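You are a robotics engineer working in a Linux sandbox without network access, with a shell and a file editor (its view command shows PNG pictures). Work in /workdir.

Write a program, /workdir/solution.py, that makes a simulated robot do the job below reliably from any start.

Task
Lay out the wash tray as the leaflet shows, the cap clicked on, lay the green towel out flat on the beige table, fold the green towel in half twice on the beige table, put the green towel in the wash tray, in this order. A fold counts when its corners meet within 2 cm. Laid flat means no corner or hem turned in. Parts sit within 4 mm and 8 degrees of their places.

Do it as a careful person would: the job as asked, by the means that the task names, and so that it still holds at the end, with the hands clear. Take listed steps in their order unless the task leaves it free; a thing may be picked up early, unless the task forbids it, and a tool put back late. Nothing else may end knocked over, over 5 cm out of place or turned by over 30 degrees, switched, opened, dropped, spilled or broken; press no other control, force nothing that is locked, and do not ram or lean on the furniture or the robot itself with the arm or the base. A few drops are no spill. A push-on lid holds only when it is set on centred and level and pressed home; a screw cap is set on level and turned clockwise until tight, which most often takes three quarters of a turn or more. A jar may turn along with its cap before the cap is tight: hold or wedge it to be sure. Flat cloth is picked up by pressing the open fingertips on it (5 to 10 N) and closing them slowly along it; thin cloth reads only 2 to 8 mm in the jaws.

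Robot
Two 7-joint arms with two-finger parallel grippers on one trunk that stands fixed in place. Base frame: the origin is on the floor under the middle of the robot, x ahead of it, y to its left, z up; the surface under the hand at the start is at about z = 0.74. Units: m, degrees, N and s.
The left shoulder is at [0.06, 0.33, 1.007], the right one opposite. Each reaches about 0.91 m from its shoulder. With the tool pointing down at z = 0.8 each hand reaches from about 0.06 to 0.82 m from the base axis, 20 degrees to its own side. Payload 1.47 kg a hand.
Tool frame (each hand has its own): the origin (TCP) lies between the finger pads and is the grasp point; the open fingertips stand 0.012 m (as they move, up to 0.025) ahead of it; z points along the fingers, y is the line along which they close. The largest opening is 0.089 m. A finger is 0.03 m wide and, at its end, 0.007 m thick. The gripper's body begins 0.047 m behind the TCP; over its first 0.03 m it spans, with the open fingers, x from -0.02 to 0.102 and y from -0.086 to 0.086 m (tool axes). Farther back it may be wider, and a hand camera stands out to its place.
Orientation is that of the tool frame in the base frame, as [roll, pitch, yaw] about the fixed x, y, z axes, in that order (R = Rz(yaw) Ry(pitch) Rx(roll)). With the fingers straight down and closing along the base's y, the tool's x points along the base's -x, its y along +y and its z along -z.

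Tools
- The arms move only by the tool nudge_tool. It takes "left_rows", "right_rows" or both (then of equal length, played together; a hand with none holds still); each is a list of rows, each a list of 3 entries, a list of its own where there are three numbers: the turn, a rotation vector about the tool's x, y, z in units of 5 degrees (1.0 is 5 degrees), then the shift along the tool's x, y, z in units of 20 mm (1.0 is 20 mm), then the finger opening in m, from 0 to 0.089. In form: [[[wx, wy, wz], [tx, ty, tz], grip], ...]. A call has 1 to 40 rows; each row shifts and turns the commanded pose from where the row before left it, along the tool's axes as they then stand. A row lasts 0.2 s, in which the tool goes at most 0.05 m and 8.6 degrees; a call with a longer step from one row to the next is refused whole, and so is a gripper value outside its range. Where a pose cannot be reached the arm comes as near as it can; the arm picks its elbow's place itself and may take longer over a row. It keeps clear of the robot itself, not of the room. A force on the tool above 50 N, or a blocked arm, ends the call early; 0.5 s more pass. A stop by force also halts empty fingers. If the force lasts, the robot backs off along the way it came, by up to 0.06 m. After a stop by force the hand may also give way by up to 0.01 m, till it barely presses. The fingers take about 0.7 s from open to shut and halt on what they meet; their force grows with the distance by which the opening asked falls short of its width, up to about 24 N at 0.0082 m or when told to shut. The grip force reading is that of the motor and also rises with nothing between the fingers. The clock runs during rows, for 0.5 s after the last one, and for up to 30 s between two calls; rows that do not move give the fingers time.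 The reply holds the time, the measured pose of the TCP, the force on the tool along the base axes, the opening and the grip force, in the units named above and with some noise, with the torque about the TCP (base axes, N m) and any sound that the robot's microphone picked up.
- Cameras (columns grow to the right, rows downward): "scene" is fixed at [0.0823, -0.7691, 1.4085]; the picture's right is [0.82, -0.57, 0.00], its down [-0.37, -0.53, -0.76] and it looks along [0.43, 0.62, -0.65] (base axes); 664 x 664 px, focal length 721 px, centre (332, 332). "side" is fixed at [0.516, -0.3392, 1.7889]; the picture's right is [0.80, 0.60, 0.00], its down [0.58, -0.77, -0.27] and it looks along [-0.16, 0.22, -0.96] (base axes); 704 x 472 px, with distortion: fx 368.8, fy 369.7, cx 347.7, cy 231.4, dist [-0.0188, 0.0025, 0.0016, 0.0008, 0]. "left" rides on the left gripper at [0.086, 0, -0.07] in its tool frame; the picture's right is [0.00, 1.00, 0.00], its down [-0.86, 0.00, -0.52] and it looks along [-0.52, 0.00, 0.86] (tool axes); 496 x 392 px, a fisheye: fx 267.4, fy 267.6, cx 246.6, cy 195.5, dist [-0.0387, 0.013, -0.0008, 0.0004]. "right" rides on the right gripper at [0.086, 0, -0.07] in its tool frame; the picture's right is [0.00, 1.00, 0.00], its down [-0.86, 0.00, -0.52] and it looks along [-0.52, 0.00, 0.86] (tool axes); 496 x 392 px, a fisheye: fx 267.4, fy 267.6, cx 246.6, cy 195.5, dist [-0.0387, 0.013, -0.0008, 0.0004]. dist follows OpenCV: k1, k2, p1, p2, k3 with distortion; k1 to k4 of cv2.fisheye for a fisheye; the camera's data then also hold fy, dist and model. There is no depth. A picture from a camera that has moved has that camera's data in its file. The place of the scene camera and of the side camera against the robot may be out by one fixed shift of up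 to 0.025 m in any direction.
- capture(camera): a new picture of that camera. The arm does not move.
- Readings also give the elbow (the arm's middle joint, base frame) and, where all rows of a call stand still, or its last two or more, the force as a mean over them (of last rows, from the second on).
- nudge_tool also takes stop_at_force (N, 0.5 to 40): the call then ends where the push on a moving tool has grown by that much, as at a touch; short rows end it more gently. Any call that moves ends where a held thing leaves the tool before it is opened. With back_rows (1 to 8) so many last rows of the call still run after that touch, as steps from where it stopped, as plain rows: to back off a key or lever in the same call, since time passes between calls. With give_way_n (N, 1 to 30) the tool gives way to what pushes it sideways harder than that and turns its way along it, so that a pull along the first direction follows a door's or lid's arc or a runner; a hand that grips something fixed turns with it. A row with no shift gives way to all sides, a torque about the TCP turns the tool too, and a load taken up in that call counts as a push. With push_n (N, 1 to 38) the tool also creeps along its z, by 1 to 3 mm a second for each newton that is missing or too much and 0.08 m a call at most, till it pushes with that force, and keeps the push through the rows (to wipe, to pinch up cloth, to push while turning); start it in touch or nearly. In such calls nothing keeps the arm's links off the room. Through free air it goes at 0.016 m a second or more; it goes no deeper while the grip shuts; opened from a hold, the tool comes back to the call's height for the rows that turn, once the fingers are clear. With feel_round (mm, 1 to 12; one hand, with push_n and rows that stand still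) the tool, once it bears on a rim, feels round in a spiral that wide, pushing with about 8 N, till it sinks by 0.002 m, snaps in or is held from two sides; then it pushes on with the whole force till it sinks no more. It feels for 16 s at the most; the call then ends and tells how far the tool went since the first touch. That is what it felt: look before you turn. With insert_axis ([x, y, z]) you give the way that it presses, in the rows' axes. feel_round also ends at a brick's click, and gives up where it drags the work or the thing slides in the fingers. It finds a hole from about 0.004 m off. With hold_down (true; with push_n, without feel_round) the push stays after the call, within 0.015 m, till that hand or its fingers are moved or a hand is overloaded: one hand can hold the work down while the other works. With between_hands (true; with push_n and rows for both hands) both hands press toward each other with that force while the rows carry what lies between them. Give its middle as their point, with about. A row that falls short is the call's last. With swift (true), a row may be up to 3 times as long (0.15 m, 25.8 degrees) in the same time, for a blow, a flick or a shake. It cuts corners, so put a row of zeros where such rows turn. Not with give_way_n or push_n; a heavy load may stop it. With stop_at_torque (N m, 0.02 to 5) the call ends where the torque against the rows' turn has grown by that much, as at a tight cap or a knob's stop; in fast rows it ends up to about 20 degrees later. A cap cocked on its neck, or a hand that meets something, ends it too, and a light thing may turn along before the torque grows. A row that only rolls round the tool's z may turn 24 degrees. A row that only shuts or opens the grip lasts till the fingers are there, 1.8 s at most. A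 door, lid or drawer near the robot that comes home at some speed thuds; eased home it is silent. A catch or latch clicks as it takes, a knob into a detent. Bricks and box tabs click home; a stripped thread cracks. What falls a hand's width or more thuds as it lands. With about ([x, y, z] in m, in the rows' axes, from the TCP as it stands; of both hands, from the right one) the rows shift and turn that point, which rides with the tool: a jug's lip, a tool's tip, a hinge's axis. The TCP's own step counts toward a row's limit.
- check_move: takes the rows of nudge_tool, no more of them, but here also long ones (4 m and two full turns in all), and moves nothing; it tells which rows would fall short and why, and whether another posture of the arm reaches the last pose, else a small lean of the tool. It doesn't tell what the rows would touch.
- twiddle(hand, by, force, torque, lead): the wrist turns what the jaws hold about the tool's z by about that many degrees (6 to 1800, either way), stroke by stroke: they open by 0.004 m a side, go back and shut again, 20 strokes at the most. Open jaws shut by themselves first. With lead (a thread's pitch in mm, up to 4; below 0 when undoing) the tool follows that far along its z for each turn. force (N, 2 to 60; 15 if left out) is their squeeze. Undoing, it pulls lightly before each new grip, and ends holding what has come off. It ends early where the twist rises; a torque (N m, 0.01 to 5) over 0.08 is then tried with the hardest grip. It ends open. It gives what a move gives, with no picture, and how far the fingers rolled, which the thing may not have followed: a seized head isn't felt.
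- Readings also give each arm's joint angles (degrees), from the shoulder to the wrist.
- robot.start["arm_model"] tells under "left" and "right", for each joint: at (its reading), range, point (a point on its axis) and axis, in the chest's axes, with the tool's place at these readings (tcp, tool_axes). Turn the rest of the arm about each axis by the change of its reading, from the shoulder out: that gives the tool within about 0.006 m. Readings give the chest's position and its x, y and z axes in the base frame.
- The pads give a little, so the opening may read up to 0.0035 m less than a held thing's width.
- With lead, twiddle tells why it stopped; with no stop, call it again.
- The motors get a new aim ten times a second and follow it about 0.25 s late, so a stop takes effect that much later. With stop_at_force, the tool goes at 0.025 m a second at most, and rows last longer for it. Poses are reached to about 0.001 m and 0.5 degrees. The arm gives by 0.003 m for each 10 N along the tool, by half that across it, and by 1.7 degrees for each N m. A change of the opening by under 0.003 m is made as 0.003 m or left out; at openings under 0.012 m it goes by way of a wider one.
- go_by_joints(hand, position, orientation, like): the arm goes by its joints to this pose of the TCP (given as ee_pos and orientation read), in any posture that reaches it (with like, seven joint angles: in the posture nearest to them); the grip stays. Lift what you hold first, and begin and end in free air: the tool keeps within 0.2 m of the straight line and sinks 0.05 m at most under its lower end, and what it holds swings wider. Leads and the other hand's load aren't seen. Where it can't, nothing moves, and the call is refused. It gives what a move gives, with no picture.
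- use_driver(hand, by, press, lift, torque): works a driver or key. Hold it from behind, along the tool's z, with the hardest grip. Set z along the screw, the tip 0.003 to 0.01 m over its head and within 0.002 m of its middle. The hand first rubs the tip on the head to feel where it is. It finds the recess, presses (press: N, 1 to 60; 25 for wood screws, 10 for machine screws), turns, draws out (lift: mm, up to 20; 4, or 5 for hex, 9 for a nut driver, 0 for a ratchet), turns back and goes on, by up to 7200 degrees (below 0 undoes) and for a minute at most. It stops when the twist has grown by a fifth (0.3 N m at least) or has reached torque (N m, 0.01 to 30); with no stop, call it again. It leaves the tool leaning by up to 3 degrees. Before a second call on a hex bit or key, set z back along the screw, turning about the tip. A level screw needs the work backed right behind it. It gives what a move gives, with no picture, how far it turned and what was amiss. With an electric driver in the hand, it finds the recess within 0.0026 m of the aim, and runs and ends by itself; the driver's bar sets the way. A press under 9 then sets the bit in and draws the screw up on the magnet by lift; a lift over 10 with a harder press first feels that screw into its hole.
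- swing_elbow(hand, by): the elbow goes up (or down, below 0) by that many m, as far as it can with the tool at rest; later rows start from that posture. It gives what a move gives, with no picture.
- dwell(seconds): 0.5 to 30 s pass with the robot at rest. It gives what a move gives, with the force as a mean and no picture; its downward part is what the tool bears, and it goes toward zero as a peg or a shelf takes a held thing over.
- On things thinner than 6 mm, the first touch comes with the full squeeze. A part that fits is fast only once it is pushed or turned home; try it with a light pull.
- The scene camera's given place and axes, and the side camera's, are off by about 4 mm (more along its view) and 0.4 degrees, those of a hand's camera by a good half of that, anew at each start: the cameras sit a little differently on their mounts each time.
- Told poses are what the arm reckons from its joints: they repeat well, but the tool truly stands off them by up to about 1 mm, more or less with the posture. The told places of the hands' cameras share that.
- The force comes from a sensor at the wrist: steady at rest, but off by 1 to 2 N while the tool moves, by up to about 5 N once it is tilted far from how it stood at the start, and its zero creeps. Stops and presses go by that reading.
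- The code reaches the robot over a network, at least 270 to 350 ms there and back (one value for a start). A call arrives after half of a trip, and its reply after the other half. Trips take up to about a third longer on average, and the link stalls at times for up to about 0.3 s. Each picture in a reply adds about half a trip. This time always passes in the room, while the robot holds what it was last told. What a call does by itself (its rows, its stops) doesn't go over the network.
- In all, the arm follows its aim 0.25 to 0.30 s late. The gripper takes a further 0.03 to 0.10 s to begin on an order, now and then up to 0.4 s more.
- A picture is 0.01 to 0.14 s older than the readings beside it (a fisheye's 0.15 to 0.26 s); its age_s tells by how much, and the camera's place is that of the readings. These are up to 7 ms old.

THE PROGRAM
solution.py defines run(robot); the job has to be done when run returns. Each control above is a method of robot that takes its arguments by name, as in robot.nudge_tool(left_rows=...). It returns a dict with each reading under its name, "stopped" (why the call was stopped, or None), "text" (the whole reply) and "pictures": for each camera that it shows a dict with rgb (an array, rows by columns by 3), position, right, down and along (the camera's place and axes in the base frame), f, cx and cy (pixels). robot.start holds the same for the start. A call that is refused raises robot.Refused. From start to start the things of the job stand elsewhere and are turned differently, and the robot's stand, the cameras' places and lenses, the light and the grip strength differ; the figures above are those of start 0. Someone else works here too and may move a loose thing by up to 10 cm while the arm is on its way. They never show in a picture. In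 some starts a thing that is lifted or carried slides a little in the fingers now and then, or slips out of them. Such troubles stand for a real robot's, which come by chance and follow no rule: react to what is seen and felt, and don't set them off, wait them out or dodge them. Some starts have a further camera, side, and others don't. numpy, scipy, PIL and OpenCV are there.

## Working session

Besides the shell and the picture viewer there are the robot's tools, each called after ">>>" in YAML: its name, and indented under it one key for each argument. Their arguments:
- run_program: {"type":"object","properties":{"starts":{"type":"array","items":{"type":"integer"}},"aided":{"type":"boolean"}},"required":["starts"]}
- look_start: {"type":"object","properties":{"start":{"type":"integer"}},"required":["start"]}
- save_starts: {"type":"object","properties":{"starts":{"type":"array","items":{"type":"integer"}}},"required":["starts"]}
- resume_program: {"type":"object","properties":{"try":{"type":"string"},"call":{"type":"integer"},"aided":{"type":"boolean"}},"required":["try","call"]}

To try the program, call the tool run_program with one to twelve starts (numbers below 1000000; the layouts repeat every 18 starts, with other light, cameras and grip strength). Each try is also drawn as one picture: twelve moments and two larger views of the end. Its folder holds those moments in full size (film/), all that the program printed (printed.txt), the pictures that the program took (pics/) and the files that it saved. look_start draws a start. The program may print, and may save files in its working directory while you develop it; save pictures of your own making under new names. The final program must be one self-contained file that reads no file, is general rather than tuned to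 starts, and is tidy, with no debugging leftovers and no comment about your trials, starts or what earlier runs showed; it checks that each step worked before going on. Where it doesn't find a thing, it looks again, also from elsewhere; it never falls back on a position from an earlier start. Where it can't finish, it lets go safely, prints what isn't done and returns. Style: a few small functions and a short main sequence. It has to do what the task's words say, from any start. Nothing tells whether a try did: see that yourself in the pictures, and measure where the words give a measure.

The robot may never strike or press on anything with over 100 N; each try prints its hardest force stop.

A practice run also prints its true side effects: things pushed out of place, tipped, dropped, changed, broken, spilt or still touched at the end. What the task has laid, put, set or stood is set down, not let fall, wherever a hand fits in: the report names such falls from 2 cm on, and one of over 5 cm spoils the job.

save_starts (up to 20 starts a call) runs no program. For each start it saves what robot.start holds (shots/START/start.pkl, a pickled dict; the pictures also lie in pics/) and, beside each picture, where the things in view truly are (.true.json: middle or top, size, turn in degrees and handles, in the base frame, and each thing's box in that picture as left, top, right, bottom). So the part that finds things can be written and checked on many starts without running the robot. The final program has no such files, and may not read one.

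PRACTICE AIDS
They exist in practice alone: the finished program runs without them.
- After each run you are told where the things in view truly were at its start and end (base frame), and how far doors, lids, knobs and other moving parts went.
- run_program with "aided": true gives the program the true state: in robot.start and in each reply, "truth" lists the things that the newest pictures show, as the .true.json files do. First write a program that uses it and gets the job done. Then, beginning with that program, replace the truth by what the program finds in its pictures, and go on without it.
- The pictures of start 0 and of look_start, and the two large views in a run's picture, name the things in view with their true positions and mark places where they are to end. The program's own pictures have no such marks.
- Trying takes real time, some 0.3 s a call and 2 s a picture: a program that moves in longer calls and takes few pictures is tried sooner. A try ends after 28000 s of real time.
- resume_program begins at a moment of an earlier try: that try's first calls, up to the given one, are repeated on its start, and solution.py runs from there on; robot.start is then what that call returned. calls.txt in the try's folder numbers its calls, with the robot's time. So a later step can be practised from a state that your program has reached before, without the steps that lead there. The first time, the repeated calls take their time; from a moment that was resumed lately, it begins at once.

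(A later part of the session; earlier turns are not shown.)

```bash
cd /workdir; wc -l src/*.py; cat src/towel.py
```

```text
  191 src/cam.py
   38 src/dev.py
   22 src/head.py
   11 src/main.py
  160 src/motion.py
  109 src/outline.py
  298 src/parts.py
  161 src/room.py
    8 src/shapes.py
  396 src/towel.py
  200 src/towel_old.py
 1594 total
# ---------------------------------------------------------------- handling the towel

PLY = 0.0065
WIDEST = 0.372
# for so many layers: how much cloth a pinch takes in, and the least thickness of a sound one
PINCHES = {1: (0.046, 0.0036), 2: (0.047, 0.0059), 4: (0.081, 0.0135)}
# a fold's path: the share of the way, and the height as a share of half the way
ARC = ((0.03, 0.3), (0.17, 0.68), (0.35, 0.9), (0.5, 0.97), (0.65, 0.8), (0.8, 0.5), (0.92, 0.22), (1, 0))
# letting one or two layers go, so that the rear finger rolls their pleat out forward: the shift, the rise and the opening
WIPES = {1: ((0.028, 0.002, 0.06), (0.042, 0.008, 0.06), (0.062, 0.016, 0.06)), 2: ((0.016, 0, 0.04), (0.026, 0.008, 0.04), (0.04, 0.018, 0.036))}


def across(tip, first, keep=np.zeros(2)):
    """Ways to pinch across a tip: a cost, the yaw and ever wider pinches. The finger toward keep stays put."""
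    sizes = ((0.02, 0.04), (0.029, 0.052), (0.038, 0.068), (0.052, 0.068), (0.065, 0.068))[first:]
    for deeper, skew, flip in itertools.product(range(4), (0, 35, -35), (0, 180)):
        yaw = tip.out + skew + flip
        shift = 0.012 * heading(yaw + 90) * np.sign(heading(yaw + 90) @ keep)
        yield 36 * deeper + abs(skew), yaw, [(tip.inside(depth), down(yaw), gap, shift) for depth, gap in sizes[deeper:deeper + 3]]


def along(hand, edge, out, layers, inward=np.zeros(2), margin=0.005):
    """Ways to pinch along a hem: the outer finger, held lower, sweeps all layers against the inner one."""
    gaps = np.minimum(PINCHES[layers][0] + margin + np.array([0, 0.014]), OPEN)
    yaws = sorted(bearing(out) + np.array([90, -90]), key=lambda yaw: -heading(yaw) @ [-1, SIDE[hand]])
    for inset, yaw in itertools.product((0, 0.005, 0.02, 0.03), yaws):
        axes = down(yaw, -3 * layers, bearing(out))
        spot = edge + inset * inward + margin * out - 0.025 * axes[:2, 2]
        yield 1500 * inset, yaw, [(spot - out * gap / 2, axes, gap, out * (0.003 - gap / 2)) for gap in gaps]


def abreast(middle, line, width, height, yaws):
    """Waypoint with the hands a width apart on a line, the left one leaning clear of its neighbours; the yaws count from that line."""
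    outward = turn([0, -1, 0], np.clip(140 * (middle[0] - 0.56), 0, 22))
    return {hand: (at(middle + SIDE[hand] * width / 2 * heading(line), height), outward @ down(yaw + line, 13 * (hand == "left"), line), None)
            for hand, yaw in yaws.items()}


def poses_of(hand, waypoints):
    return [point[hand][:2] for point in waypoints]


class Towel:
    """Spreads the towel on the free strip of table to the left of the tray."""

    def __init__(self, bench, things):
        self.bench, self.origin, self.pinched, self.last, self.tails, self.tree = bench, bench.tray[:2], {}, [], [], None
        self.near, self.middle = max(self.origin[0] - 0.135, 0.29), self.origin[1] + 0.375
        x, y = (bench.clutter[:, :2] - self.origin).T
        border = np.mgrid[-0.19:0.21:0.006, 0.616:0.617, 0:0.061:0.006].reshape(3, -1).T + at(self.origin, 0)
        self.things = np.vstack([bench.clutter[(x > 0.21) | (y > 0.606)], border, things])

    def see(self, hand="right", y=0.0, height=0.34):
        bench = self.bench
        bench.travel(hand, at([self.near + 0.07, self.middle + y], height), down(180, 17, 0), OPEN)
        view = bench.look(hand)
        tray, agreement = fit(TRAY, bench.tray, [view])
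        if hand == "right" and agreement > 0.4 and np.linalg.norm(tray[:2] - bench.tray[:2]) > 0.005:
            note("tray moved", tray - bench.tray, agreement)
            bench.tray = tray
        rim = [bench.in_tray(*point, DECK) for step in np.arange(-0.15, 0.151, 0.004)
               for point in ((step, -0.142), (step, 0.144), (-0.15, step), (0.062, step))]
        self.tree = cKDTree(np.vstack([self.things, rim]))
        return Outline(view, self.origin)

    def overlook(self):
        """The towel's outline, seen from over the strip or else from further to the right or left."""
        self.bench.park("left")
        for y in (0.0, -0.2, -0.35, 0.1):
            outline = self.see(y=y)
            report(self, "see", outline)
            if outline.tips and outline.centre[1] > self.middle + y - 0.2:
                return outline
        raise Failed("the towel was not found")

    def clear_way(self, hand, poses, gap):
        """The room that a hand has along some poses, or -1 if the arm cannot follow them."""
        roll = None
        for place, axes in poses:
            joints = self.bench.model[hand].solve(place, axes, margin=5.0)
            if joints is None or roll is not None and abs(joints[6] - roll) > 130:
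                return -1.0
            roll = joints[6]
        return room(self.tree, poses, gap)

    def choose(self, hand, ways, path):
        """The cheapest of some ways to pinch after which the hand can follow path(yaw, spot), or None."""
        best = None
        for cost, yaw, pinches in ways:
            if best and best[0] <= cost:
                break
            spot, axes, gap, shift = pinches[0]
            free = self.clear_way(hand, [(at(spot, 0.03), axes)] + path(yaw, spot + shift), gap)
            cost += 8000 * max(0.012 - free, 0)
            if free > 0 and (best is None or cost < best[0]):
                best = cost, yaw, pinches
        return best

    def holds(self, hands):
        return all(self.bench.gap(hand) > 0.0015 and self.bench.grip[hand] < 0.001 for hand in hands)

    def pinch(self, hand, pinches, thickness=0.0):
        """Presses the open fingertips on the cloth and closes them along it, till they hold it; True if at least that thick."""
        bench = self.bench
        for spot, axes, gap, shift in pinches:
            if not bench.travel(hand, at(spot, 0.06), axes, gap):
                break
            bench.move(hand, at(spot, 0.015), stop_at_force=5)
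            if bench.place(hand)[2] > TABLE + 0.043 and 0.1 < bench.from_tray(spot)[1] < 0.19:
                note("pinch on the rim")
                continue
            bench.move(hand, bench.place(hand) + np.r_[0.85 * shift, 0], grip=0.009, least=int(gap / 0.007), push_n=7)
            bench.follow([{hand: (bench.place(hand) + np.r_[0.15 * shift, 0.002], None, 0.004)}, {hand: (None, None, 0.0)}])
            if self.holds([hand]) and bench.now[hand + "_grasp_force"] < 12:
                note("pinch weak", bench.gap(hand), bench.now[hand + "_grasp_force"])
                for grip in (bench.gap(hand) + 0.006, 0.0):
                    bench.move(hand, grip=grip)
            self.pinched[hand] = gap, np.r_[shift, 0] @ axes[:, 1]
            note("pinch", hand, gap, bench.gap(hand), bench.now[hand + "_grasp_force"], bench.place(hand)[2] - TABLE)
            if self.holds([hand]):
                return bench.gap(hand) > thickness
        return False

    def release(self, hands):
        """Opens the hands the way they closed, which draws the pleats out again, and lifts them."""
        bench = self.bench
        ends = {hand: bench.place(hand) - self.pinched[hand][1] * bench.axes(hand)[:, 1] * [1, 1, 0] for hand in hands}
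        self.last = [end[:2] for end in ends.values()]
        bench.follow([{hand: (end, None, self.pinched[hand][0]) for hand, end in ends.items()}], least=6)
        bench.follow([{hand: (at(end, height), None, None) for hand, end in ends.items()} for height in (0.09, 0.27)], speed=0.22)

    def put_down(self):
        """Lays down whatever a hand still holds and lets go."""
        bench = self.bench
        holding = [hand for hand in SIDE if self.holds([hand])]
        for hand in set(SIDE) - set(holding):
            if bench.grip[hand] < 0.02:
                bench.move(hand, grip=0.04)
        if len(holding) == 1:
            hand = holding[0]
            bench.park(OTHER[hand])
            height = bench.place(hand)[2] - TABLE
            goal = [self.near + 0.12, self.middle + SIDE[hand] * 0.13] if height > 0.06 else bench.place(hand)
            bench.follow([{hand: (at(goal, level), None, None)} for level in (height, min(height, 0.05))])
        elif holding:
            bench.follow([{hand: (at(bench.place(hand), 0.05), None, None) for hand in holding}])
        if holding:
            self.release(holding)

    def lift_path(self, ends, way, yaws):
        """Waypoints that lift both hands from their ends and square them up over where the lay begins."""
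        middle, between = (ends["left"] + ends["right"])[:2] / 2, (ends["left"] - ends["right"])[:2]
        top, line, width = np.array([self.near + 0.135 - 0.11 * way, self.middle]), bearing(between), np.linalg.norm(between)
        return [abreast(middle + share * (top - middle), line + share * wrap(90 - line), width, height, yaws)
                for share, height in ((0, 0.13), (0.33, 0.23), (0.67, 0.29), (1, 0.32))]

    def lay_path(self, way, width, yaws, swing=0.0):
        """Waypoints that brush the hanging towel onto the table and draw it out, away from the robot if way is 1."""
        y, hang = self.middle + np.clip(0.5 * (width - 0.356), 0, 0.007), 0.66 if width > 0.385 else 1.0
        return [abreast(np.array([self.near + 0.135 + way * (0.095 - left), y]), 90, min(width, WIDEST + wider), 0.032 + hang * rise, yaws)
                for left, rise, wider in ((0.26 + swing, 0.273, 0.07), (0.22 + 0.8 * swing, 0.243, 0.07), (0.14 + 0.35 * swing, 0.178, 0.04),
                                          (0.08, 0.093, 0.01), (0.025, 0.023, 0), (0, 0, 0))]

    def stretch(self):
        """Draws the hands apart till the cloth between them is taut; gives their distance."""
        bench = self.bench
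        for _ in range(3):
            middle = (bench.place("left") + bench.place("right")) / 2
            bench.follow([{hand: (middle + [0, SIDE[hand] * 0.23, 0], None, None) for hand in SIDE}], speed=0.025, stop_at_force=2.5)
            bench.now = bench.robot.dwell(seconds=0.5)
            width = np.linalg.norm(bench.place("left") - bench.place("right"))
            if (bench.force("right") - bench.force("left"))[1] > 2 or width > 0.45:
                break
        note("span", width)
        return width

    def lay(self, way, yaws):
        """Lifts the towel by both hands, pulls it taut and draws it out on the table."""
        bench = self.bench
        if bench.follow(self.lift_path({hand: bench.place(hand) for hand in SIDE}, way, yaws), speed=0.16) and self.holds(SIDE):
            width = self.stretch() - 0.005
            for slack, swing in itertools.product(np.arange(0, 0.17, 0.01), (0.06, 0.04, 0.02, 0)):
                path = self.lay_path(way, width - slack, yaws, swing)
                if all(self.clear_way(hand, poses_of(hand, path), 0.04) > 0.002 for hand in SIDE):
                    note("lay", way, width - slack, swing)
                    if self.holds(SIDE) and bench.follow(path[:1], speed=0.1) and bench.follow(path[1:], speed=0.18):
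                        self.release(list(SIDE))
                    break

    def edge_ways(self, hand, tip, other, out):
        """Ways to take a tip at the end of an edge: along the hem if it is a square corner, else across it."""
        inward = unit(other.place - tip.place)
        if not (60 < tip.angle < 115 and tip.aim(other) < 25 and tip.blunt < 0.012):
            return across(tip, int(tip.angle > 60), inward)
        hem, side = sorted(tip.sides, key=lambda side: -side @ inward)
        return along(hand, tip.place + hem * (0.02 + 0.035 * max(side @ inward, 0)), out, 1, hem, 0.0)

    def lay_by(self, outline, pair):
        """Lays the towel out by two tips, keeping its face up; False if the hands cannot do that."""
        plans = []
        for tips in (dict(zip(SIDE, pair)), dict(zip(SIDE, pair[::-1]))):
            ends = {hand: tip.end for hand, tip in tips.items()}
            line = bearing(ends["left"] - ends["right"])
            way = np.sign((outline.centre - ends["left"]) @ heading(line + 90))
            if abs(wrap(90 - line)) < 100:
                grips = {hand: self.choose(hand, self.edge_ways(hand, tips[hand], tips[OTHER[hand]], way * heading(line - 90)),
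                                           lambda yaw, _: poses_of(hand, self.lift_path(ends, way, {hand: yaw - line})[1::2]
                                                                + self.lay_path(way, 0.36, {hand: yaw - line}))) for hand in SIDE}
                if all(grips.values()):
                    plans.append((grips["left"][0] + grips["right"][0] + abs(wrap(90 - line)), way, line, grips))
        note("lay_by", [tip.end - self.origin for tip in pair], [plan[:3] for plan in plans])
        if not plans:
            return False
        _, way, line, grips = min(plans, key=lambda plan: plan[0])
        if all(self.pinch(hand, grips[hand][2]) for hand in ("right", "left")):
            self.lay(way, {hand: grips[hand][1] - line for hand in SIDE})
        return True

    def trail_path(self, hand, tip, yaw):
        """Poses that lift a pinched tip till the towel hangs free, and trail it out toward the hand's own side."""
        side, x = SIDE[hand], self.near + 0.04
        spin = wrap(side * 90 - tip.out)
        start, end = np.array([x, self.middle - side * 0.155]), np.array([x, self.middle + side * 0.185])
        return [(at(place, height), down(yaw + share * spin, lean, -side * 90)) for place, height, share, lean in (
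            (tip.end, 0.15, 0, 0), (0.7 * tip.end + 0.3 * start, 0.27, 0.33, 0), (0.4 * tip.end + 0.6 * start, 0.36, 0.67, 20),
            (start, 0.44, 1, 38), (start, 0.52, 1, 48), ((start + end) / 2, 0.35, 1, 24), (end, 0.2, 1, 0))]

    def trail(self, outline):
        """Trails the towel out by its likeliest corner; gives the hand that holds it and that hand's yaw, or None."""
        def whole_path(yaw, _):
            laid = {hand: yaw + wrap(SIDE[hand] * 90 - tip.out) - 90}
            return self.trail_path(hand, tip, yaw) + poses_of(hand, self.lay_path(1, WIDEST, laid) + self.lay_path(-1, WIDEST, laid))

        for tip in sorted(outline.tips, key=lambda tip: tip.angle + 80 * self.was_held(tip) - 80 * self.was_tail(tip)):
            for hand in ("right", "left") if self.was_tail(tip) else SIDE:
                grip = self.choose(hand, across(tip, int(tip.angle > 80)), whole_path)
                if grip:
                    note("open_out", hand, tip.end - self.origin, tip.angle, grip[:2])
                    self.bench.park(OTHER[hand])
                    path = [{hand: (*pose, None)} for pose in self.trail_path(hand, tip, grip[1])]
                    held = self.pinch(hand, grip[2]) and self.bench.follow(path, speed=0.16) and self.holds([hand])
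                    return held and (hand, grip[1] + wrap(SIDE[hand] * 90 - tip.out))
        raise Failed("the towel is out of reach")

    def open_out(self, hand, yaw):
        """Takes the tail of the trailed towel too, if it has come to its full length, and lays it out between the two hands."""
        other = OTHER[hand]
        outline = self.see(other, SIDE[other] * 0.15, 0.25)
        tell(self, "TRAIL")
        if outline.tips:
            tail = min(outline.tips, key=lambda tip: SIDE[hand] * tip.end[1])
            self.tails.append(tail.end)
            note("tail", tail.end - self.origin, tail.angle, tail.out, outline.stripe_slant(), np.linalg.norm(tail.end - self.bench.place(hand)[:2]))
            if np.linalg.norm(tail.end - self.bench.place(hand)[:2]) > 0.335 - 0.018 * len(self.tails):
                spin, way = np.clip(wrap(SIDE[other] * 90 - tail.out), -45, 45), outline.stripe_slant()
                take = self.choose(other, across(tail, int(tail.angle > 60)),
                                   lambda yaw, _: poses_of(other, self.lay_path(way, WIDEST, {other: yaw + spin - 90})))
                if take and self.pinch(other, take[2]):
                    self.tails = []
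                    self.lay(way, {hand: yaw - 90, other: take[1] + spin - 90})

    def was_held(self, tip):
        return any(np.linalg.norm(tip.end - old) < 0.07 for old in self.last)

    def was_tail(self, tip):
        return any(np.linalg.norm(tip.end - tail) < 0.04 for tail in self.tails[-1:])

    def flat_corners(self, outline):
        """The corners if the towel lies flat and well inside the strip."""
        corners = outline.corners(0)
        if corners:
            x, y = self.bench.from_tray(np.vstack(list(corners.values())))
            return corners if x.min() > -0.18 and 0.17 < y.min() and y.max() < 0.595 else None

    def spread(self, outline, force=False):
        """Works the towel till it lies flat, at least once if forced; gives its corners."""
        best, stalls = (0.6 * SHORT * LONG, 1) if force else (0.0, 0)
        for _ in range(40):
            if not force and self.flat_corners(outline):
                return self.flat_corners(outline)
            force, stalls, best = False, (stalls + 1) * (outline.area < best + 0.003), max(best, outline.area)
            pairs = sorted(outline.long_edges(), key=lambda pair: pair[0] + 2 * (stalls > 0) * all(map(self.was_held, pair[1:])))
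            pairs = (pairs if stalls < 4 else []) + (outline.diagonals() if stalls < 2 else [])
            if not any(self.lay_by(outline, pair[1:]) for pair in pairs):
                best, held = 0.0, self.trail(outline)
                if held:
                    self.open_out(*held)
            self.put_down()
            outline = self.overlook()
        raise Failed("the towel is not laid out flat")

    def fold_path(self, edge, target, start, layers, yaw):
        """Poses that carry a pinch near an edge up over the crease and down to its mirror image near the target."""
        out = unit(edge - target)
        depth = (edge - start) @ out
        aside = np.clip(edge - start - depth * out, -0.02, 0.02) * (layers == 1)
        end = start + target - edge + out * (2 * depth + 0.003 * layers - 0.0015) + 0.2 * aside
        return [(at(start + share * (end - start), 0.025 + PLY * (2 * layers + 1) * share + rise * np.linalg.norm(end - start) / 2), down(yaw))
                for share, rise in ARC]

    def drift(self, hand, corner):
        """How far a corner has been pulled since it was seen, as that hand's camera shows it."""
        shifts = [tip.place - corner for tip in Outline(self.bench.look(hand), self.origin).tips]
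        note("drift", hand, corner - self.origin, sorted(shifts, key=np.linalg.norm)[:1])
        return min((shift for shift in shifts if np.linalg.norm(shift) < 0.03), key=np.linalg.norm, default=np.zeros(2))

    def fold(self, jobs, layers, watched=()):
        """Takes each hand's point of a hem over to its point of the opposite hem, following the watched corners there."""
        bench, out = self.bench, unit(sum(edge - target for edge, target in jobs.values()))
        middle = np.mean([edge for edge, _ in jobs.values()], 0)
        grips = {hand: self.choose(hand, along(hand, edge, out, layers, unit(middle - edge)),
                                   lambda yaw, spot: self.fold_path(edge, target, spot, layers, yaw)) for hand, (edge, target) in jobs.items()}
        note("fold", {hand: grip and grip[:2] for hand, grip in grips.items()})
        if not all(grips.values()) or not all(self.pinch(hand, grips[hand][2], PINCHES[layers][1]) for hand in jobs):
            return self.put_down()
        starts = {hand: (bench.place(hand) + 0.025 * bench.axes(hand)[:, 2])[:2] for hand in jobs}
        paths = {hand: self.fold_path(*jobs[hand], starts[hand], layers, grips[hand][1]) for hand in jobs}
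        tell(self, "PINCHED")
        bench.follow([{hand: (*paths[hand][k], None) for hand in jobs} for k in range(4)], speed=0.1)
        for hand, corner in watched:
            edge, target = jobs[hand]
            paths[hand] = self.fold_path(edge, target + self.drift(hand, corner), starts[hand], layers, grips[hand][1])
        tell(self, "TOP")
        bench.follow([{hand: (*paths[hand][k], None) for hand in jobs} for k in range(4, len(ARC))], speed=0.1)
        tell(self, "ARC")
        for shift, rise, gap in WIPES[layers]:
            bench.follow([{hand: (path[-1][0] + np.r_[-shift * out, rise], None, gap) for hand, path in paths.items()}], speed=0.06, least=2)
            tell(self, "WIPE")
        bench.follow([{hand: (bench.place(hand) + 0.16 * UP, None, None) for hand in jobs}])

    def fold_lengthwise(self, corners):
        """Folds the far hem onto the near one, a little to the left: the second fold pushes this layer out at the right."""
        left = unit(np.sum(corners["left"] - corners["right"], 0))
        self.fold({hand: (corners[hand][1] + inset * left, corners[hand][0] + (inset + skew) * left)
                   for hand, inset, skew in (("right", 0.023, 0.012), ("left", -0.022, 0.003))},
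                  1, [(hand, corners[hand][0]) for hand in SIDE])

    def fold_crosswise(self, corners):
        self.bench.park("right")
        self.fold({"left": tuple([0.55, 0.45] @ corners[hand] for hand in ("right", "left"))}, 2)

    def stow(self, corners):
        """Takes the folded towel by its crease and draws it over the rim into the tray's bay."""
        bench, crease = self.bench, corners["right"].mean(0)
        out = unit(crease - corners["left"].mean(0))
        spin = wrap(bench.tray[3] - 90 - bearing(out))

        def path(yaw, _=None):
            way = ((np.clip(bench.from_tray(crease)[1] - 0.11, 0.09, 0.27), 0.13), (0.08, 0.13), (0.02, 0.08), (-0.022, 0.046))
            return [(at(crease - 0.06 * out, 0.06), down(yaw))] + [(bench.in_tray(-0.048, y, height), down(yaw + spin)) for y, height in way]

        grip = self.choose("right", along("right", crease, out, 4), path)
        note("stow", grip and grip[:2])
        if grip and self.pinch("right", grip[2], PINCHES[4][1]):
            tell(self, "PINCHED")
            bench.follow([{"right": (*pose, None)} for pose in path(grip[1])], speed=0.11)
        self.put_down()

    def in_bay(self):
        """Whether the towel lies in the tray's bay, folded twice."""
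        bench = self.bench
        bench.travel("right", bench.in_tray(-0.09, 0.05, 0.27), down(180, 17, 0), OPEN)
        outline = Outline(bench.look("right"), self.origin, 0.02)
        report(self, "bay", outline)
        if not outline.corners(3):
            return False
        x, y = bench.from_tray(outline.ring)
        note("in bay", x.min(), x.max(), y.min(), y.max())
        return np.abs(x + 0.044).max() < 0.105 and np.abs(y).max() < 0.143

    def advance(self, step, corners, folds):
        """Repeats a step while the towel stays as it was; gives its corners once it shows one more fold, else None."""
        for _ in range(3):
            step(corners)
            outline = self.overlook()
            if outline.corners(folds + 1):
                return outline.corners(folds + 1)
            corners = outline.corners(folds)
            if not corners:
                return None

    def finish(self):
        """Spreads, folds and stows the towel, beginning anew where a step has gone wrong."""
        for attempt in range(TUNE.get("attempts", 5)):
            corners = self.spread(self.overlook(), force=attempt > 0)
            corners = self.advance(self.fold_lengthwise, corners, 0)
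            corners = corners and self.advance(self.fold_crosswise, corners, 1)
            for _ in range(3):
                if corners and self.bench.from_tray(corners["right"])[1].min() > 0.2:
                    self.stow(corners)
                    if self.in_bay():
                        return
                    corners = self.overlook().corners(2)
        raise Failed("the towel is not folded twice and in the tray")
```

```bash
cd /workdir; cat src/main.py src/dev.py; cat mk.sh ef.py mkx.sh eh.py final.py
```

```text
def run(robot):
    bench = Bench(robot)
    try:
        bench.measure_tray()
        layout = Layout(bench)
        for part in layout.parts:
            layout.put(part)
        Towel(bench, layout.solids()).finish()
    except (Failed, robot.Refused) as reason:
        print(f"The job is not finished: {reason}.")
    bench.retire()
# ---- development only
import pickle, time
np.set_printoptions(precision=4, suppress=True, linewidth=200)
_LOG = open('log.txt', 'w')
def print(*a, **k):
    _LOG.write(' '.join(str(x) for x in a) + '\n'); _LOG.flush()
note = print; _T0 = time.time()
class Spy:
    def __init__(s, robot):
        s._r = robot; s.start = robot.start; s.Refused = robot.Refused; s.n = 0; s.truth = {}; s._see(robot.start)
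        pickle.dump({a: b for a, b in robot.start.items() if a != 'text'}, open('start.pkl', 'wb'))
    def _see(s, r):
        for t in r.get('truth') or []:
            key = t['name'] + (' top' if t['name'] == 'wash tray' and 'top' in t else '')
            old = s.truth.get(key); s.truth[key] = t
            if old and t['name'].split()[-1] in ('dish', 'soap', 'scrubber', 'cap', 'tray') + (('bottle',) if 'lotion' in key else ()) and 'centre' in t and (old['centre'], old.get('yaw'), old.get('tilt')) != (t['centre'], t.get('yaw'), t.get('tilt')):
                print('     TRUE', key, t['centre'], t.get('yaw'), t.get('tilt'))
            if key == 'green towel' and (not old or old['own_corners'] != t['own_corners']):
                print('     TRUE towel', t['own_corners'], t['top_z'], t['lies_open'], {k: v for k, v in t.items() if k not in ('name', 'centre', 'corners', 'own_corners', 'top_z', 'lies_open', 'box')} or '')
    def __getattr__(s, name):
        f = getattr(s._r, name)
        def call(**k):
            t0 = time.time()
            try: r = f(**k)
            except s.Refused as e:
                print('   REFUSED', name, str(e)[:200]); raise
            s.n += 1
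            if name == 'capture':
                pickle.dump(({a: b for a, b in r.items() if a != 'text'}), open('cap%03d.pkl' % s.n, 'wb'))
                print('  #%d capture %s real %.0f took %.1f' % (s.n, k['camera'], time.time() - _T0, time.time() - t0))
            elif 't' in r:
                hs = [h for h in SIDE if h + '_rows' in k or k.get('hand') == h]
                o = {a: b for a, b in k.items() if not a.endswith('_rows') and a not in ('hand', 'position', 'orientation', 'like')}
                extra = [l[:170] for l in r['text'].split('\n') if not l.startswith(('t:', 'left_', 'right_', 'chest', 'left joints allow', 'right joints allow', 'truth')) and 'as much as was asked' not in l]
                print('  #%d %.1f (%.1f) %s %s' % (s.n, r['t'], time.time() - t0, name[:5], o or ''), *['%s %s F%s g%.1f/%.0f q%s' % (h[0], r[h + '_ee_pos'], r.get(h + '_mean force', r[h + '_force']), r[h + '_finger_gap'] * 1000, r[h + '_grasp_force'], [int(x) for x in r[h + '_joint angles']]) for h in hs], 'STOP' if r['stopped'] else '', *extra)
            s._see(r)
            return r
        return call
#!/bin/bash
cd /workdir; ./build.sh src/{head,motion,cam,shapes,room,parts,outline,towel,main,dev}.py keys.py tw.py ${1:-ef.py}

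VARIANTS = {0: dict(recover=True, limit=4000)}
_run = run
def run(robot):
    import traceback
    key = int(sum(robot.start['pictures']['scene']['position']) * 1e4) % 6
    TUNE.update(dict(attempts=3, cycles=0, limit=3400)); TUNE.update(VARIANTS.get(key, {})); print(key, TUNE)
    _m = Bench.measure_tray
    def m(b): _m(b); print('tray', b.tray, b.mount['right'] * 1000)
    Bench.measure_tray = m
    _o = Towel.overlook
    def o(t):
        out = _o(t)
        if time.time() - _T0 > TUNE.get("limit", 3000): raise Failed('dev time limit')
        return out
    Towel.overlook = o
    def rough(o):
        places = np.array([max(o.tips, key=lambda tip: tip.place @ heading(way)).place for way in (135, 45, -135, -45)]).reshape(2, 2, 2)
        return dict(zip(SIDE, places))
    _b = Towel.in_bay
    def bay(t):
        ok = _b(t); print('IN BAY', ok); b = t.bench
        if TUNE.pop('recover', False): return False
        for k in range(TUNE['cycles']):
            if time.time() - _T0 > 2550: break
            c = rough(Outline(b.look('right'), t.origin, 0.02))
            crease = c['right'].mean(0); out = unit(crease - c['left'].mean(0))
            grip = t.choose('right', along('right', crease, out, 4), lambda yaw, _: [])
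            print('stow back')
            if not grip or not t.pinch('right', grip[2]): break
            p = b.place('right')[:2]; x = t.near + 0.07 - t.origin[0]
            way = [at(p, 0.075), at(p - 0.015 * out, 0.145), at(p - 0.03 * out, 0.21)] + [b.in_tray(x, y, h) for y, h in ((0.6, 0.21), (0.595, 0.18), (0.555, 0.135), (0.495, 0.075), (0.448, 0.039))]
            b.follow([{'right': (w, down(grip[1]), None)} for w in way], speed=0.11)
            t.release(['right'])
            t.stow(rough(_o(t))); print('IN BAY', _b(t))
        snap(b); return True
    Towel.in_bay = bay
    try: _run(Spy(robot))
    except Exception: print(traceback.format_exc())
    print('END real %d' % (time.time() - _T0))
#!/bin/bash
cd /workdir; ./build.sh src/{head,motion,cam,shapes,room,parts,outline,towel,main,dev}.py tw.py state.py ${1:-eh.py}

def run(robot):
    import traceback
    try:
        t = resume(robot); b = t.bench
        t.fold_lengthwise(t.overlook().corners(0)); c = t.overlook().corners(1)
        t.fold_crosswise(c); c = t.overlook().corners(2); t.stow(c); t.in_bay()
    except Exception: print(traceback.format_exc())
    print('END real %d' % (time.time() - _T0))
"""Builds the final solution.py from src/, without the development aids."""
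import re, subprocess
text = ''.join(open(f'/workdir/src/{f}.py').read() for f in 'head motion cam shapes room parts outline towel main'.split())
text = '\n'.join(l for l in text.split('\n') if not re.match(r'\s*(note|tell|report)\(', l))
while 'TUNE.get(' in text:
    a = text.index('TUNE.get('); i = a + 9; depth = 0; comma = None
    while depth or text[i] != ')':
        depth += (text[i] in '([{') - (text[i] in ')]}')
        if text[i] == ',' and not depth and comma is None: comma = i
        i += 1
    text = text[:a] + text[comma + 1:i].strip() + text[i + 1:]
text = re.sub(r'\n{4,}', '\n\n\n', text).rstrip() + '\n'
open('/workdir/solution.py', 'w').write(text)
compile(text, 'solution.py', 'exec'); print(len(text.split('\n')), 'lines')
```

```bash
cd /workdir; cat src/head.py src/motion.py src/outline.py src/shapes.py
```

```text
"""Lays out the wash tray, then spreads the towel, folds it twice and puts it in the tray."""
import itertools

import cv2
import numpy as np
from scipy import ndimage, optimize
from scipy.spatial import cKDTree
from scipy.spatial.transform import Rotation

TABLE = 0.74
DECK = 0.028
BAY = 0.006
OPEN = 0.089
SIDE = {"left": 1, "right": -1}
OTHER = {"left": "right", "right": "left"}
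UP = np.array([0.0, 0.0, 1.0])


class Failed(Exception):
    """A step could not be done."""


# ---------------------------------------------------------------- geometry

def turn(axis, degrees):
    return Rotation.from_rotvec(np.radians(degrees) * np.asarray(axis, float)).as_matrix()


def heading(degrees):
    return np.array([np.cos(np.radians(degrees)), np.sin(np.radians(degrees))])


def bearing(vector):
    return np.degrees(np.arctan2(vector[1], vector[0]))


def wrap(degrees, period=360.0):
    return (degrees + period / 2) % period - period / 2


def unit(vector):
    return vector / max(np.linalg.norm(vector), 1e-9)


def at(xy, height):
    """The point that lies so high over the table."""
    return np.array([xy[0], xy[1], TABLE + height])


def down(yaw, lean=0.0, toward=None):
    """Tool axes with the camera looking along yaw and the fingers down, or leaning toward a bearing."""
    way = heading(yaw if toward is None else toward)
    return turn([way[1], -way[0], 0], lean) @ turn(UP, yaw) @ np.diag([-1.0, 1.0, -1.0])


def fingertip(gap):
    """How far the fingertips stand ahead of the TCP at this opening."""
    return np.sqrt(0.055 ** 2 - (0.0355 - (OPEN - gap) / 2) ** 2) - 0.030


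# ---------------------------------------------------------------- arms

class Kinematics:
    """One arm's geometry, for choosing poses and postures that it can take."""

    def __init__(self, start, hand):
        model, chest = start["arm_model"][hand], np.array(start["chest position"])
        self.side, self.zero, self.limits = SIDE[hand], np.array(model["at"]), np.array(model["range"])
        self.points, self.axes = np.array(model["point"]) + chest, np.array(model["axis"])
        self.tcp, self.tool = np.array(model["tcp"]) + chest, np.array(model["tool_axes"]).T
        self.shoulder = self.points[0]

    def forward(self, joints):
        turns = Rotation.from_rotvec(self.axes * np.radians(joints - self.zero)[:, None]).as_matrix()
        rot, shift, points, axes = np.eye(3), np.zeros(3), [], []
        for point, axis, step in zip(self.points, self.axes, turns):
            points.append(rot @ point + shift)
            axes.append(rot @ axis)
            rot, shift = rot @ step, shift + rot @ (point - step @ point)
        return rot @ self.tcp + shift, rot @ self.tool, np.array(points), np.array(axes)

    def solve(self, place, axes, margin=10.0):
        """Joint angles with the elbow straight up, or None where a joint would come near its end."""
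        swing = -self.side * bearing(place - 0.25 * axes[:, 2] - self.shoulder)
        roll = wrap(swing - 180 + self.side * bearing([axes[1, 1], -axes[0, 1]]))
        joints, free = np.array([swing, 15, 0, 95, 0, 70, roll]), [0, 1, 3, 4, 5, 6]
        for _ in range(30):
            tcp, tool, points, hinges = self.forward(joints)
            error = np.r_[place - tcp, 0.2 * Rotation.from_matrix(axes @ tool.T).as_rotvec()]
            if np.linalg.norm(error) < 5e-4:
                joints[6] = wrap(joints[6])
                fits = np.all(np.abs(joints - self.limits.mean(1)) < np.ptp(self.limits, axis=1) / 2 - margin)
                return joints if fits and joints[3] > 30 else None
            jacobian = np.c_[np.cross(hinges, tcp - points), 0.2 * hinges][free].T
            step = np.linalg.solve(jacobian.T @ jacobian + 1e-4 * np.eye(6), jacobian.T @ error)
            joints[free] += np.degrees(step) / max(1.0, np.abs(step).max() / 0.5)
        return None


class Arms:
    """Moves the hands through waypoints in the base frame and keeps the newest readings."""

    def __init__(self, robot):
        self.robot, self.now = robot, robot.start
        self.model = {hand: Kinematics(robot.start, hand) for hand in SIDE}
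        self.grip, self.snapped = {hand: OPEN for hand in SIDE}, False

    def place(self, hand):
        return np.array(self.now[hand + "_ee_pos"])

    def axes(self, hand):
        return Rotation.from_euler("xyz", self.now[hand + "_orientation"], degrees=True).as_matrix()

    def joints(self, hand):
        return np.array(self.now[hand + "_joint angles"])

    def gap(self, hand):
        return self.now[hand + "_finger_gap"]

    def force(self, hand):
        return np.array(self.now.get(hand + "_mean force", self.now[hand + "_force"]))

    def follow(self, waypoints, speed=0.2, least=1, **options):
        """Runs waypoints {hand: (place, axes, grip)}, None meaning unchanged; True if nothing stopped them."""
        state = {hand: (self.place(hand), self.axes(hand), self.grip[hand]) for point in waypoints for hand in point}
        rows = {hand: [] for hand in state}
        for point in waypoints:
            goal = {hand: tuple(old if new is None else new for old, new in zip(was, point.get(hand, was)))
                    for hand, was in state.items()}
            spin = {hand: Rotation.from_matrix(state[hand][1].T @ goal[hand][1]).as_rotvec(degrees=True) for hand in state}
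            count = int(np.ceil(max(max(np.linalg.norm(goal[hand][0] - state[hand][0]) / (0.2 * speed),
                                        np.linalg.norm(spin[hand]) / 8.4, least) for hand in state)))
            for hand, (place, axes, grip) in state.items():
                for k in range(count):
                    along = axes @ Rotation.from_rotvec(spin[hand] * k / count, degrees=True).as_matrix()
                    shift = along.T @ (goal[hand][0] - place) / count
                    opening = np.clip(grip + (goal[hand][2] - grip) * (k + 1) / count, 0, OPEN)
                    rows[hand].append([(spin[hand] / count / 5).tolist(), (shift / 0.02).tolist(), float(opening)])
            state = goal
        for first in range(0, max(map(len, rows.values())), 40):
            chunk = {hand: rows[hand][first:first + 40] for hand in rows}
            self.now = self.robot.nudge_tool(**{hand + "_rows": chunk[hand] for hand in chunk}, **options)
            self.grip.update({hand: chunk[hand][-1][2] for hand in chunk})
            self.snapped |= "snap" in self.now["text"]
            if self.now["stopped"] or "out of reach" in self.now["text"]:
                return False
        return True

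    def move(self, hand, place=None, axes=None, grip=None, **options):
        return self.follow([{hand: (place, axes, grip)}], **options)

    def reaches(self, hand, poses):
        return all(self.model[hand].solve(*pose) is not None for pose in poses)

    def route(self, hand, start, places, axes):
        """Poses through the places while the tool turns from start to axes the way its wrist allows."""
        model = self.model[hand]
        first, last = model.solve(*start, margin=0.0), model.solve(places[-1], axes, margin=0.0)
        corners = np.array([start[0], *places])
        run = np.r_[0, np.cumsum(np.linalg.norm(np.diff(corners, axis=0), axis=1) + 1e-6)]
        whole = Rotation.from_matrix(axes @ start[1].T).as_rotvec(degrees=True)
        if first is not None and last is not None:
            roll = SIDE[hand] * (last[6] - last[0] - first[6] + first[0])
            if abs(roll - whole[2]) > 180:
                whole *= 1 - 360 / np.linalg.norm(whole)
        shares = np.unique(np.r_[np.linspace(0, 1, 13), run / run[-1]].round(3))[1:]
        return [(np.array([np.interp(share * run[-1], run, c) for c in corners.T]),
                 Rotation.from_rotvec(whole * share, degrees=True).as_matrix() @ start[1]) for share in shares]

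    def swing(self, hand, place, axes):
        """Goes to a pose in free air by the joints, ending with the elbow up."""
        joints = self.model[hand].solve(place, axes, margin=3.0)
        if joints is None:
            return False
        try:
            self.now = self.robot.go_by_joints(hand=hand, position=place.tolist(), like=joints.tolist(),
                                               orientation=Rotation.from_matrix(axes).as_euler("xyz", degrees=True).tolist())
        except self.robot.Refused:
            return False
        return not self.now["stopped"]


# ---------------------------------------------------------------- the towel in pictures

SHORT, LONG = 0.270, 0.397
CELL = 0.002
# the least and the greatest depth, length and share of the whole area: flat, after each fold, and stowed
SIZES = [((0.260, 0.292), (0.380, 0.418), (1.0, 1.1)), ((0.122, 0.158), (0.380, 0.425), (0.5, 0.59)),
         ((0.122, 0.165), (0.185, 0.235), (0.26, 0.33)), ((0.122, 0.165), (0.165, 0.235), (0.23, 0.33))]


class Tip:
    """A corner of the towel's outline: its place, the ways of its two sides, and the bearing it points at."""

    def __init__(self, ring, index):
        self.end, self.sides, anchors = ring[index], [], []
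        for way in (1, -1):
            points = ring[(index + way * np.arange(6, 28)) % len(ring)]
            side = np.linalg.svd(points - points.mean(0))[2][0]
            self.sides.append(side * np.sign(side @ (points.mean(0) - self.end)))
            anchors.append(points.mean(0))
        self.angle = np.degrees(np.arccos(np.clip(self.sides[0] @ self.sides[1], -1, 1)))
        self.out = bearing(-self.sides[0] - self.sides[1])
        meeting = anchors[0] + self.sides[0] * np.linalg.lstsq(np.c_[self.sides[0], -self.sides[1]], anchors[1] - anchors[0], rcond=None)[0][0]
        self.blunt = np.linalg.norm(meeting - self.end)
        self.place = meeting if self.blunt < 0.007 else self.end

    def inside(self, depth):
        return self.end - depth * np.clip(90 / self.angle, 0.9, 1.15) * heading(self.out)

    def aim(self, other):
        """How many degrees its nearer side points past another tip."""
        return min(abs(wrap(bearing(other.place - self.place) - bearing(side))) for side in self.sides)


class Outline:
    """The towel's outline in a view, laid onto the table round the origin."""

    def __init__(self, view, origin, height=0.004):
        self.grid = np.moveaxis(np.mgrid[-0.26:0.32:CELL, -0.2:0.68:CELL], 0, -1) + origin
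        pixels = view.pixels(np.dstack([self.grid, np.full(self.grid.shape[:2], TABLE + height)]))
        green, white = (np.uint8(sample(view.mask(name), pixels) > 0.5) for name in ("green", "white"))
        green = cv2.morphologyEx(green, cv2.MORPH_OPEN, np.ones((3, 3)))
        self.stripe = white & cv2.dilate(green, np.ones((17, 17)))
        mask = cv2.morphologyEx(green | self.stripe, cv2.MORPH_CLOSE, np.ones((5, 5)))
        contours = cv2.findContours(mask, cv2.RETR_EXTERNAL, cv2.CHAIN_APPROX_NONE)[0]
        contour = max(contours, key=cv2.contourArea, default=np.zeros((1, 1, 2), np.int32))
        self.mask = cv2.drawContours(np.zeros_like(mask), [contour], 0, 1, -1)
        self.area, self.tips = self.mask.sum() * CELL ** 2, []
        if self.area > 0.003:
            self.centre = self.grid[self.mask > 0].mean(0)
            self.shade = sample(view.tint[..., 2], pixels)
            self.find_tips(self.grid[contour[:, 0, 1], contour[:, 0, 0]])

    def find_tips(self, points):
        points = ndimage.gaussian_filter1d(points, 1.0, axis=0, mode="wrap")
        run = np.r_[0, np.cumsum(np.linalg.norm(np.diff(points, axis=0), axis=1))]
        self.ring = ring = np.stack([np.interp(np.arange(0, run[-1], CELL), run, c) for c in points.T], 1)
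        before, after = ring - np.roll(ring, 14, 0), np.roll(ring, -14, 0) - ring
        bend = wrap(bearing(after.T) - bearing(before.T))
        bend *= np.sign(bend.sum())
        peaks = np.flatnonzero((bend > 40) & (bend == ndimage.maximum_filter1d(bend, 31, mode="wrap")))
        self.tips = [Tip(ring, index) for index in peaks]

    def creases(self):
        """How strongly light and shade vary on the cloth; a flat towel is even."""
        plain = cv2.erode(self.mask & ~cv2.dilate(self.stripe, np.ones((5, 5))), np.ones((5, 5))).astype(np.float32)
        fine, coarse = (cv2.GaussianBlur(self.shade * plain, (0, 0), size) / (cv2.GaussianBlur(plain, (0, 0), size) + 1e-6) for size in (1.5, 8))
        return np.abs(fine - coarse) * plain

    def stripe_slant(self):
        """1 if the stripe runs from near right to far left, -1 if the other way."""
        points = self.grid[(self.stripe & self.mask) > 0]
        return -1 if len(points) > 30 and np.cov(points.T)[0, 1] < 0 else 1

    def long_edges(self):
        """Pairs of tips that look like the ends of a long edge lying on top, where the stripe ends midway, each with its doubt."""
        pairs, stripe = [], self.grid[(self.stripe & self.mask) > 0]
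        for a, b in itertools.combinations(self.tips, 2):
            length = np.linalg.norm(a.place - b.place)
            doubts = sorted(abs(p.angle - 90) / 20 + p.aim(q) / 12 + p.blunt / 0.01 for p, q in ((a, b), (b, a)))
            aside = 0.0
            if len(stripe) > 30:
                offsets = stripe - (a.place + b.place) / 2
                over = np.percentile(offsets @ heading(bearing(a.place - b.place) + 90), [2, 98])
                aside = max(np.linalg.norm(offsets, axis=1).min(), min(-over[0], over[1]) - 0.01)
            depth = np.abs((self.ring - a.place) @ heading(bearing(a.place - b.place) + 90)).max()
            likely = aside < 0.045 and depth > 0.21 or self.area < 0.65 * SHORT * LONG and depth > 0.19 and length < 0.405
            if 0.32 < length < 0.425 and doubts[0] < 3.5 and max(a.angle, b.angle) < 120 and likely:
                pairs.append((abs(length - LONG) / 0.04 + doubts[0] + 0.3 * doubts[1] + min(aside / 0.02, 4), a, b))
        return sorted(pairs, key=lambda pair: pair[0])

    def diagonals(self):
        """Pairs of tips that lie as far apart as only opposite corners do."""
        return [(0.0, a, b) for a, b in itertools.combinations(self.tips, 2)
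                if np.linalg.norm(a.end - b.end) > 0.39 and self.area < 0.72 * SHORT * LONG and max(a.angle, b.angle) < 100]

    def corners(self, folds):
        """The corner places {hand: [near, far]} if the outline is that of the towel folded so often, across the robot."""
        if len(self.tips) < 4:
            return None
        skew = wrap(cv2.minAreaRect(self.ring.astype(np.float32))[2], 90)
        tips = [max(self.tips, key=lambda tip: tip.place @ heading(skew + way)) for way in (135, 45, -135, -45)]
        places = np.array([tip.place for tip in tips]).reshape(2, 2, 2)
        sizes = [np.linalg.norm(np.diff(places, axis=axis), axis=2).ravel() for axis in (1, 0)] + [self.area / SHORT / LONG]
        note("corners", folds, round(skew), sizes, [(int(tip.angle), int(tip.blunt * 1000)) for tip in tips])
        sized = all(np.all((low < size) & (size < high)) for size, (low, high) in zip(sizes, SIZES[folds]))
        square = folds or all(tip.blunt < 0.009 and 62 < tip.angle < 108 for tip in tips) and self.creases().max() < 0.1
        return dict(zip(SIDE, places)) if sized and square and abs(skew) < 20 else None


TRAY = Shape("wood", 0.306, 0.290, 0.0005, [(0, 0), (0.028, 0)])
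DISH = Shape("white grey", 0.090, 0.058, 0.006, [(0, 0.003), (0.0175, 0)])
SOAP = Shape("pink", 0.074, 0.044, 0.008, [(0, 0.007), (0.002, 0.002), (0.007, 0), (0.019, 0), (0.024, 0.002), (0.026, 0.007)])
SCRUBBER = Shape("orange", 0.076, 0.032, 0.005, [(0.014, 0.002), (0.017, 0), (0.026, 0), (0.030, 0.003)])
BOTTLE = Shape("yellow", 0.050, 0.050, 0.025, [(0, 0.002), (0.003, 0), (0.074, 0), (0.106, 0.012)])
CAP = Shape("white grey", 0.033, 0.033, 0.0165, [(0.003, 0), (0.0225, 0), (0.0245, 0.002)])
```

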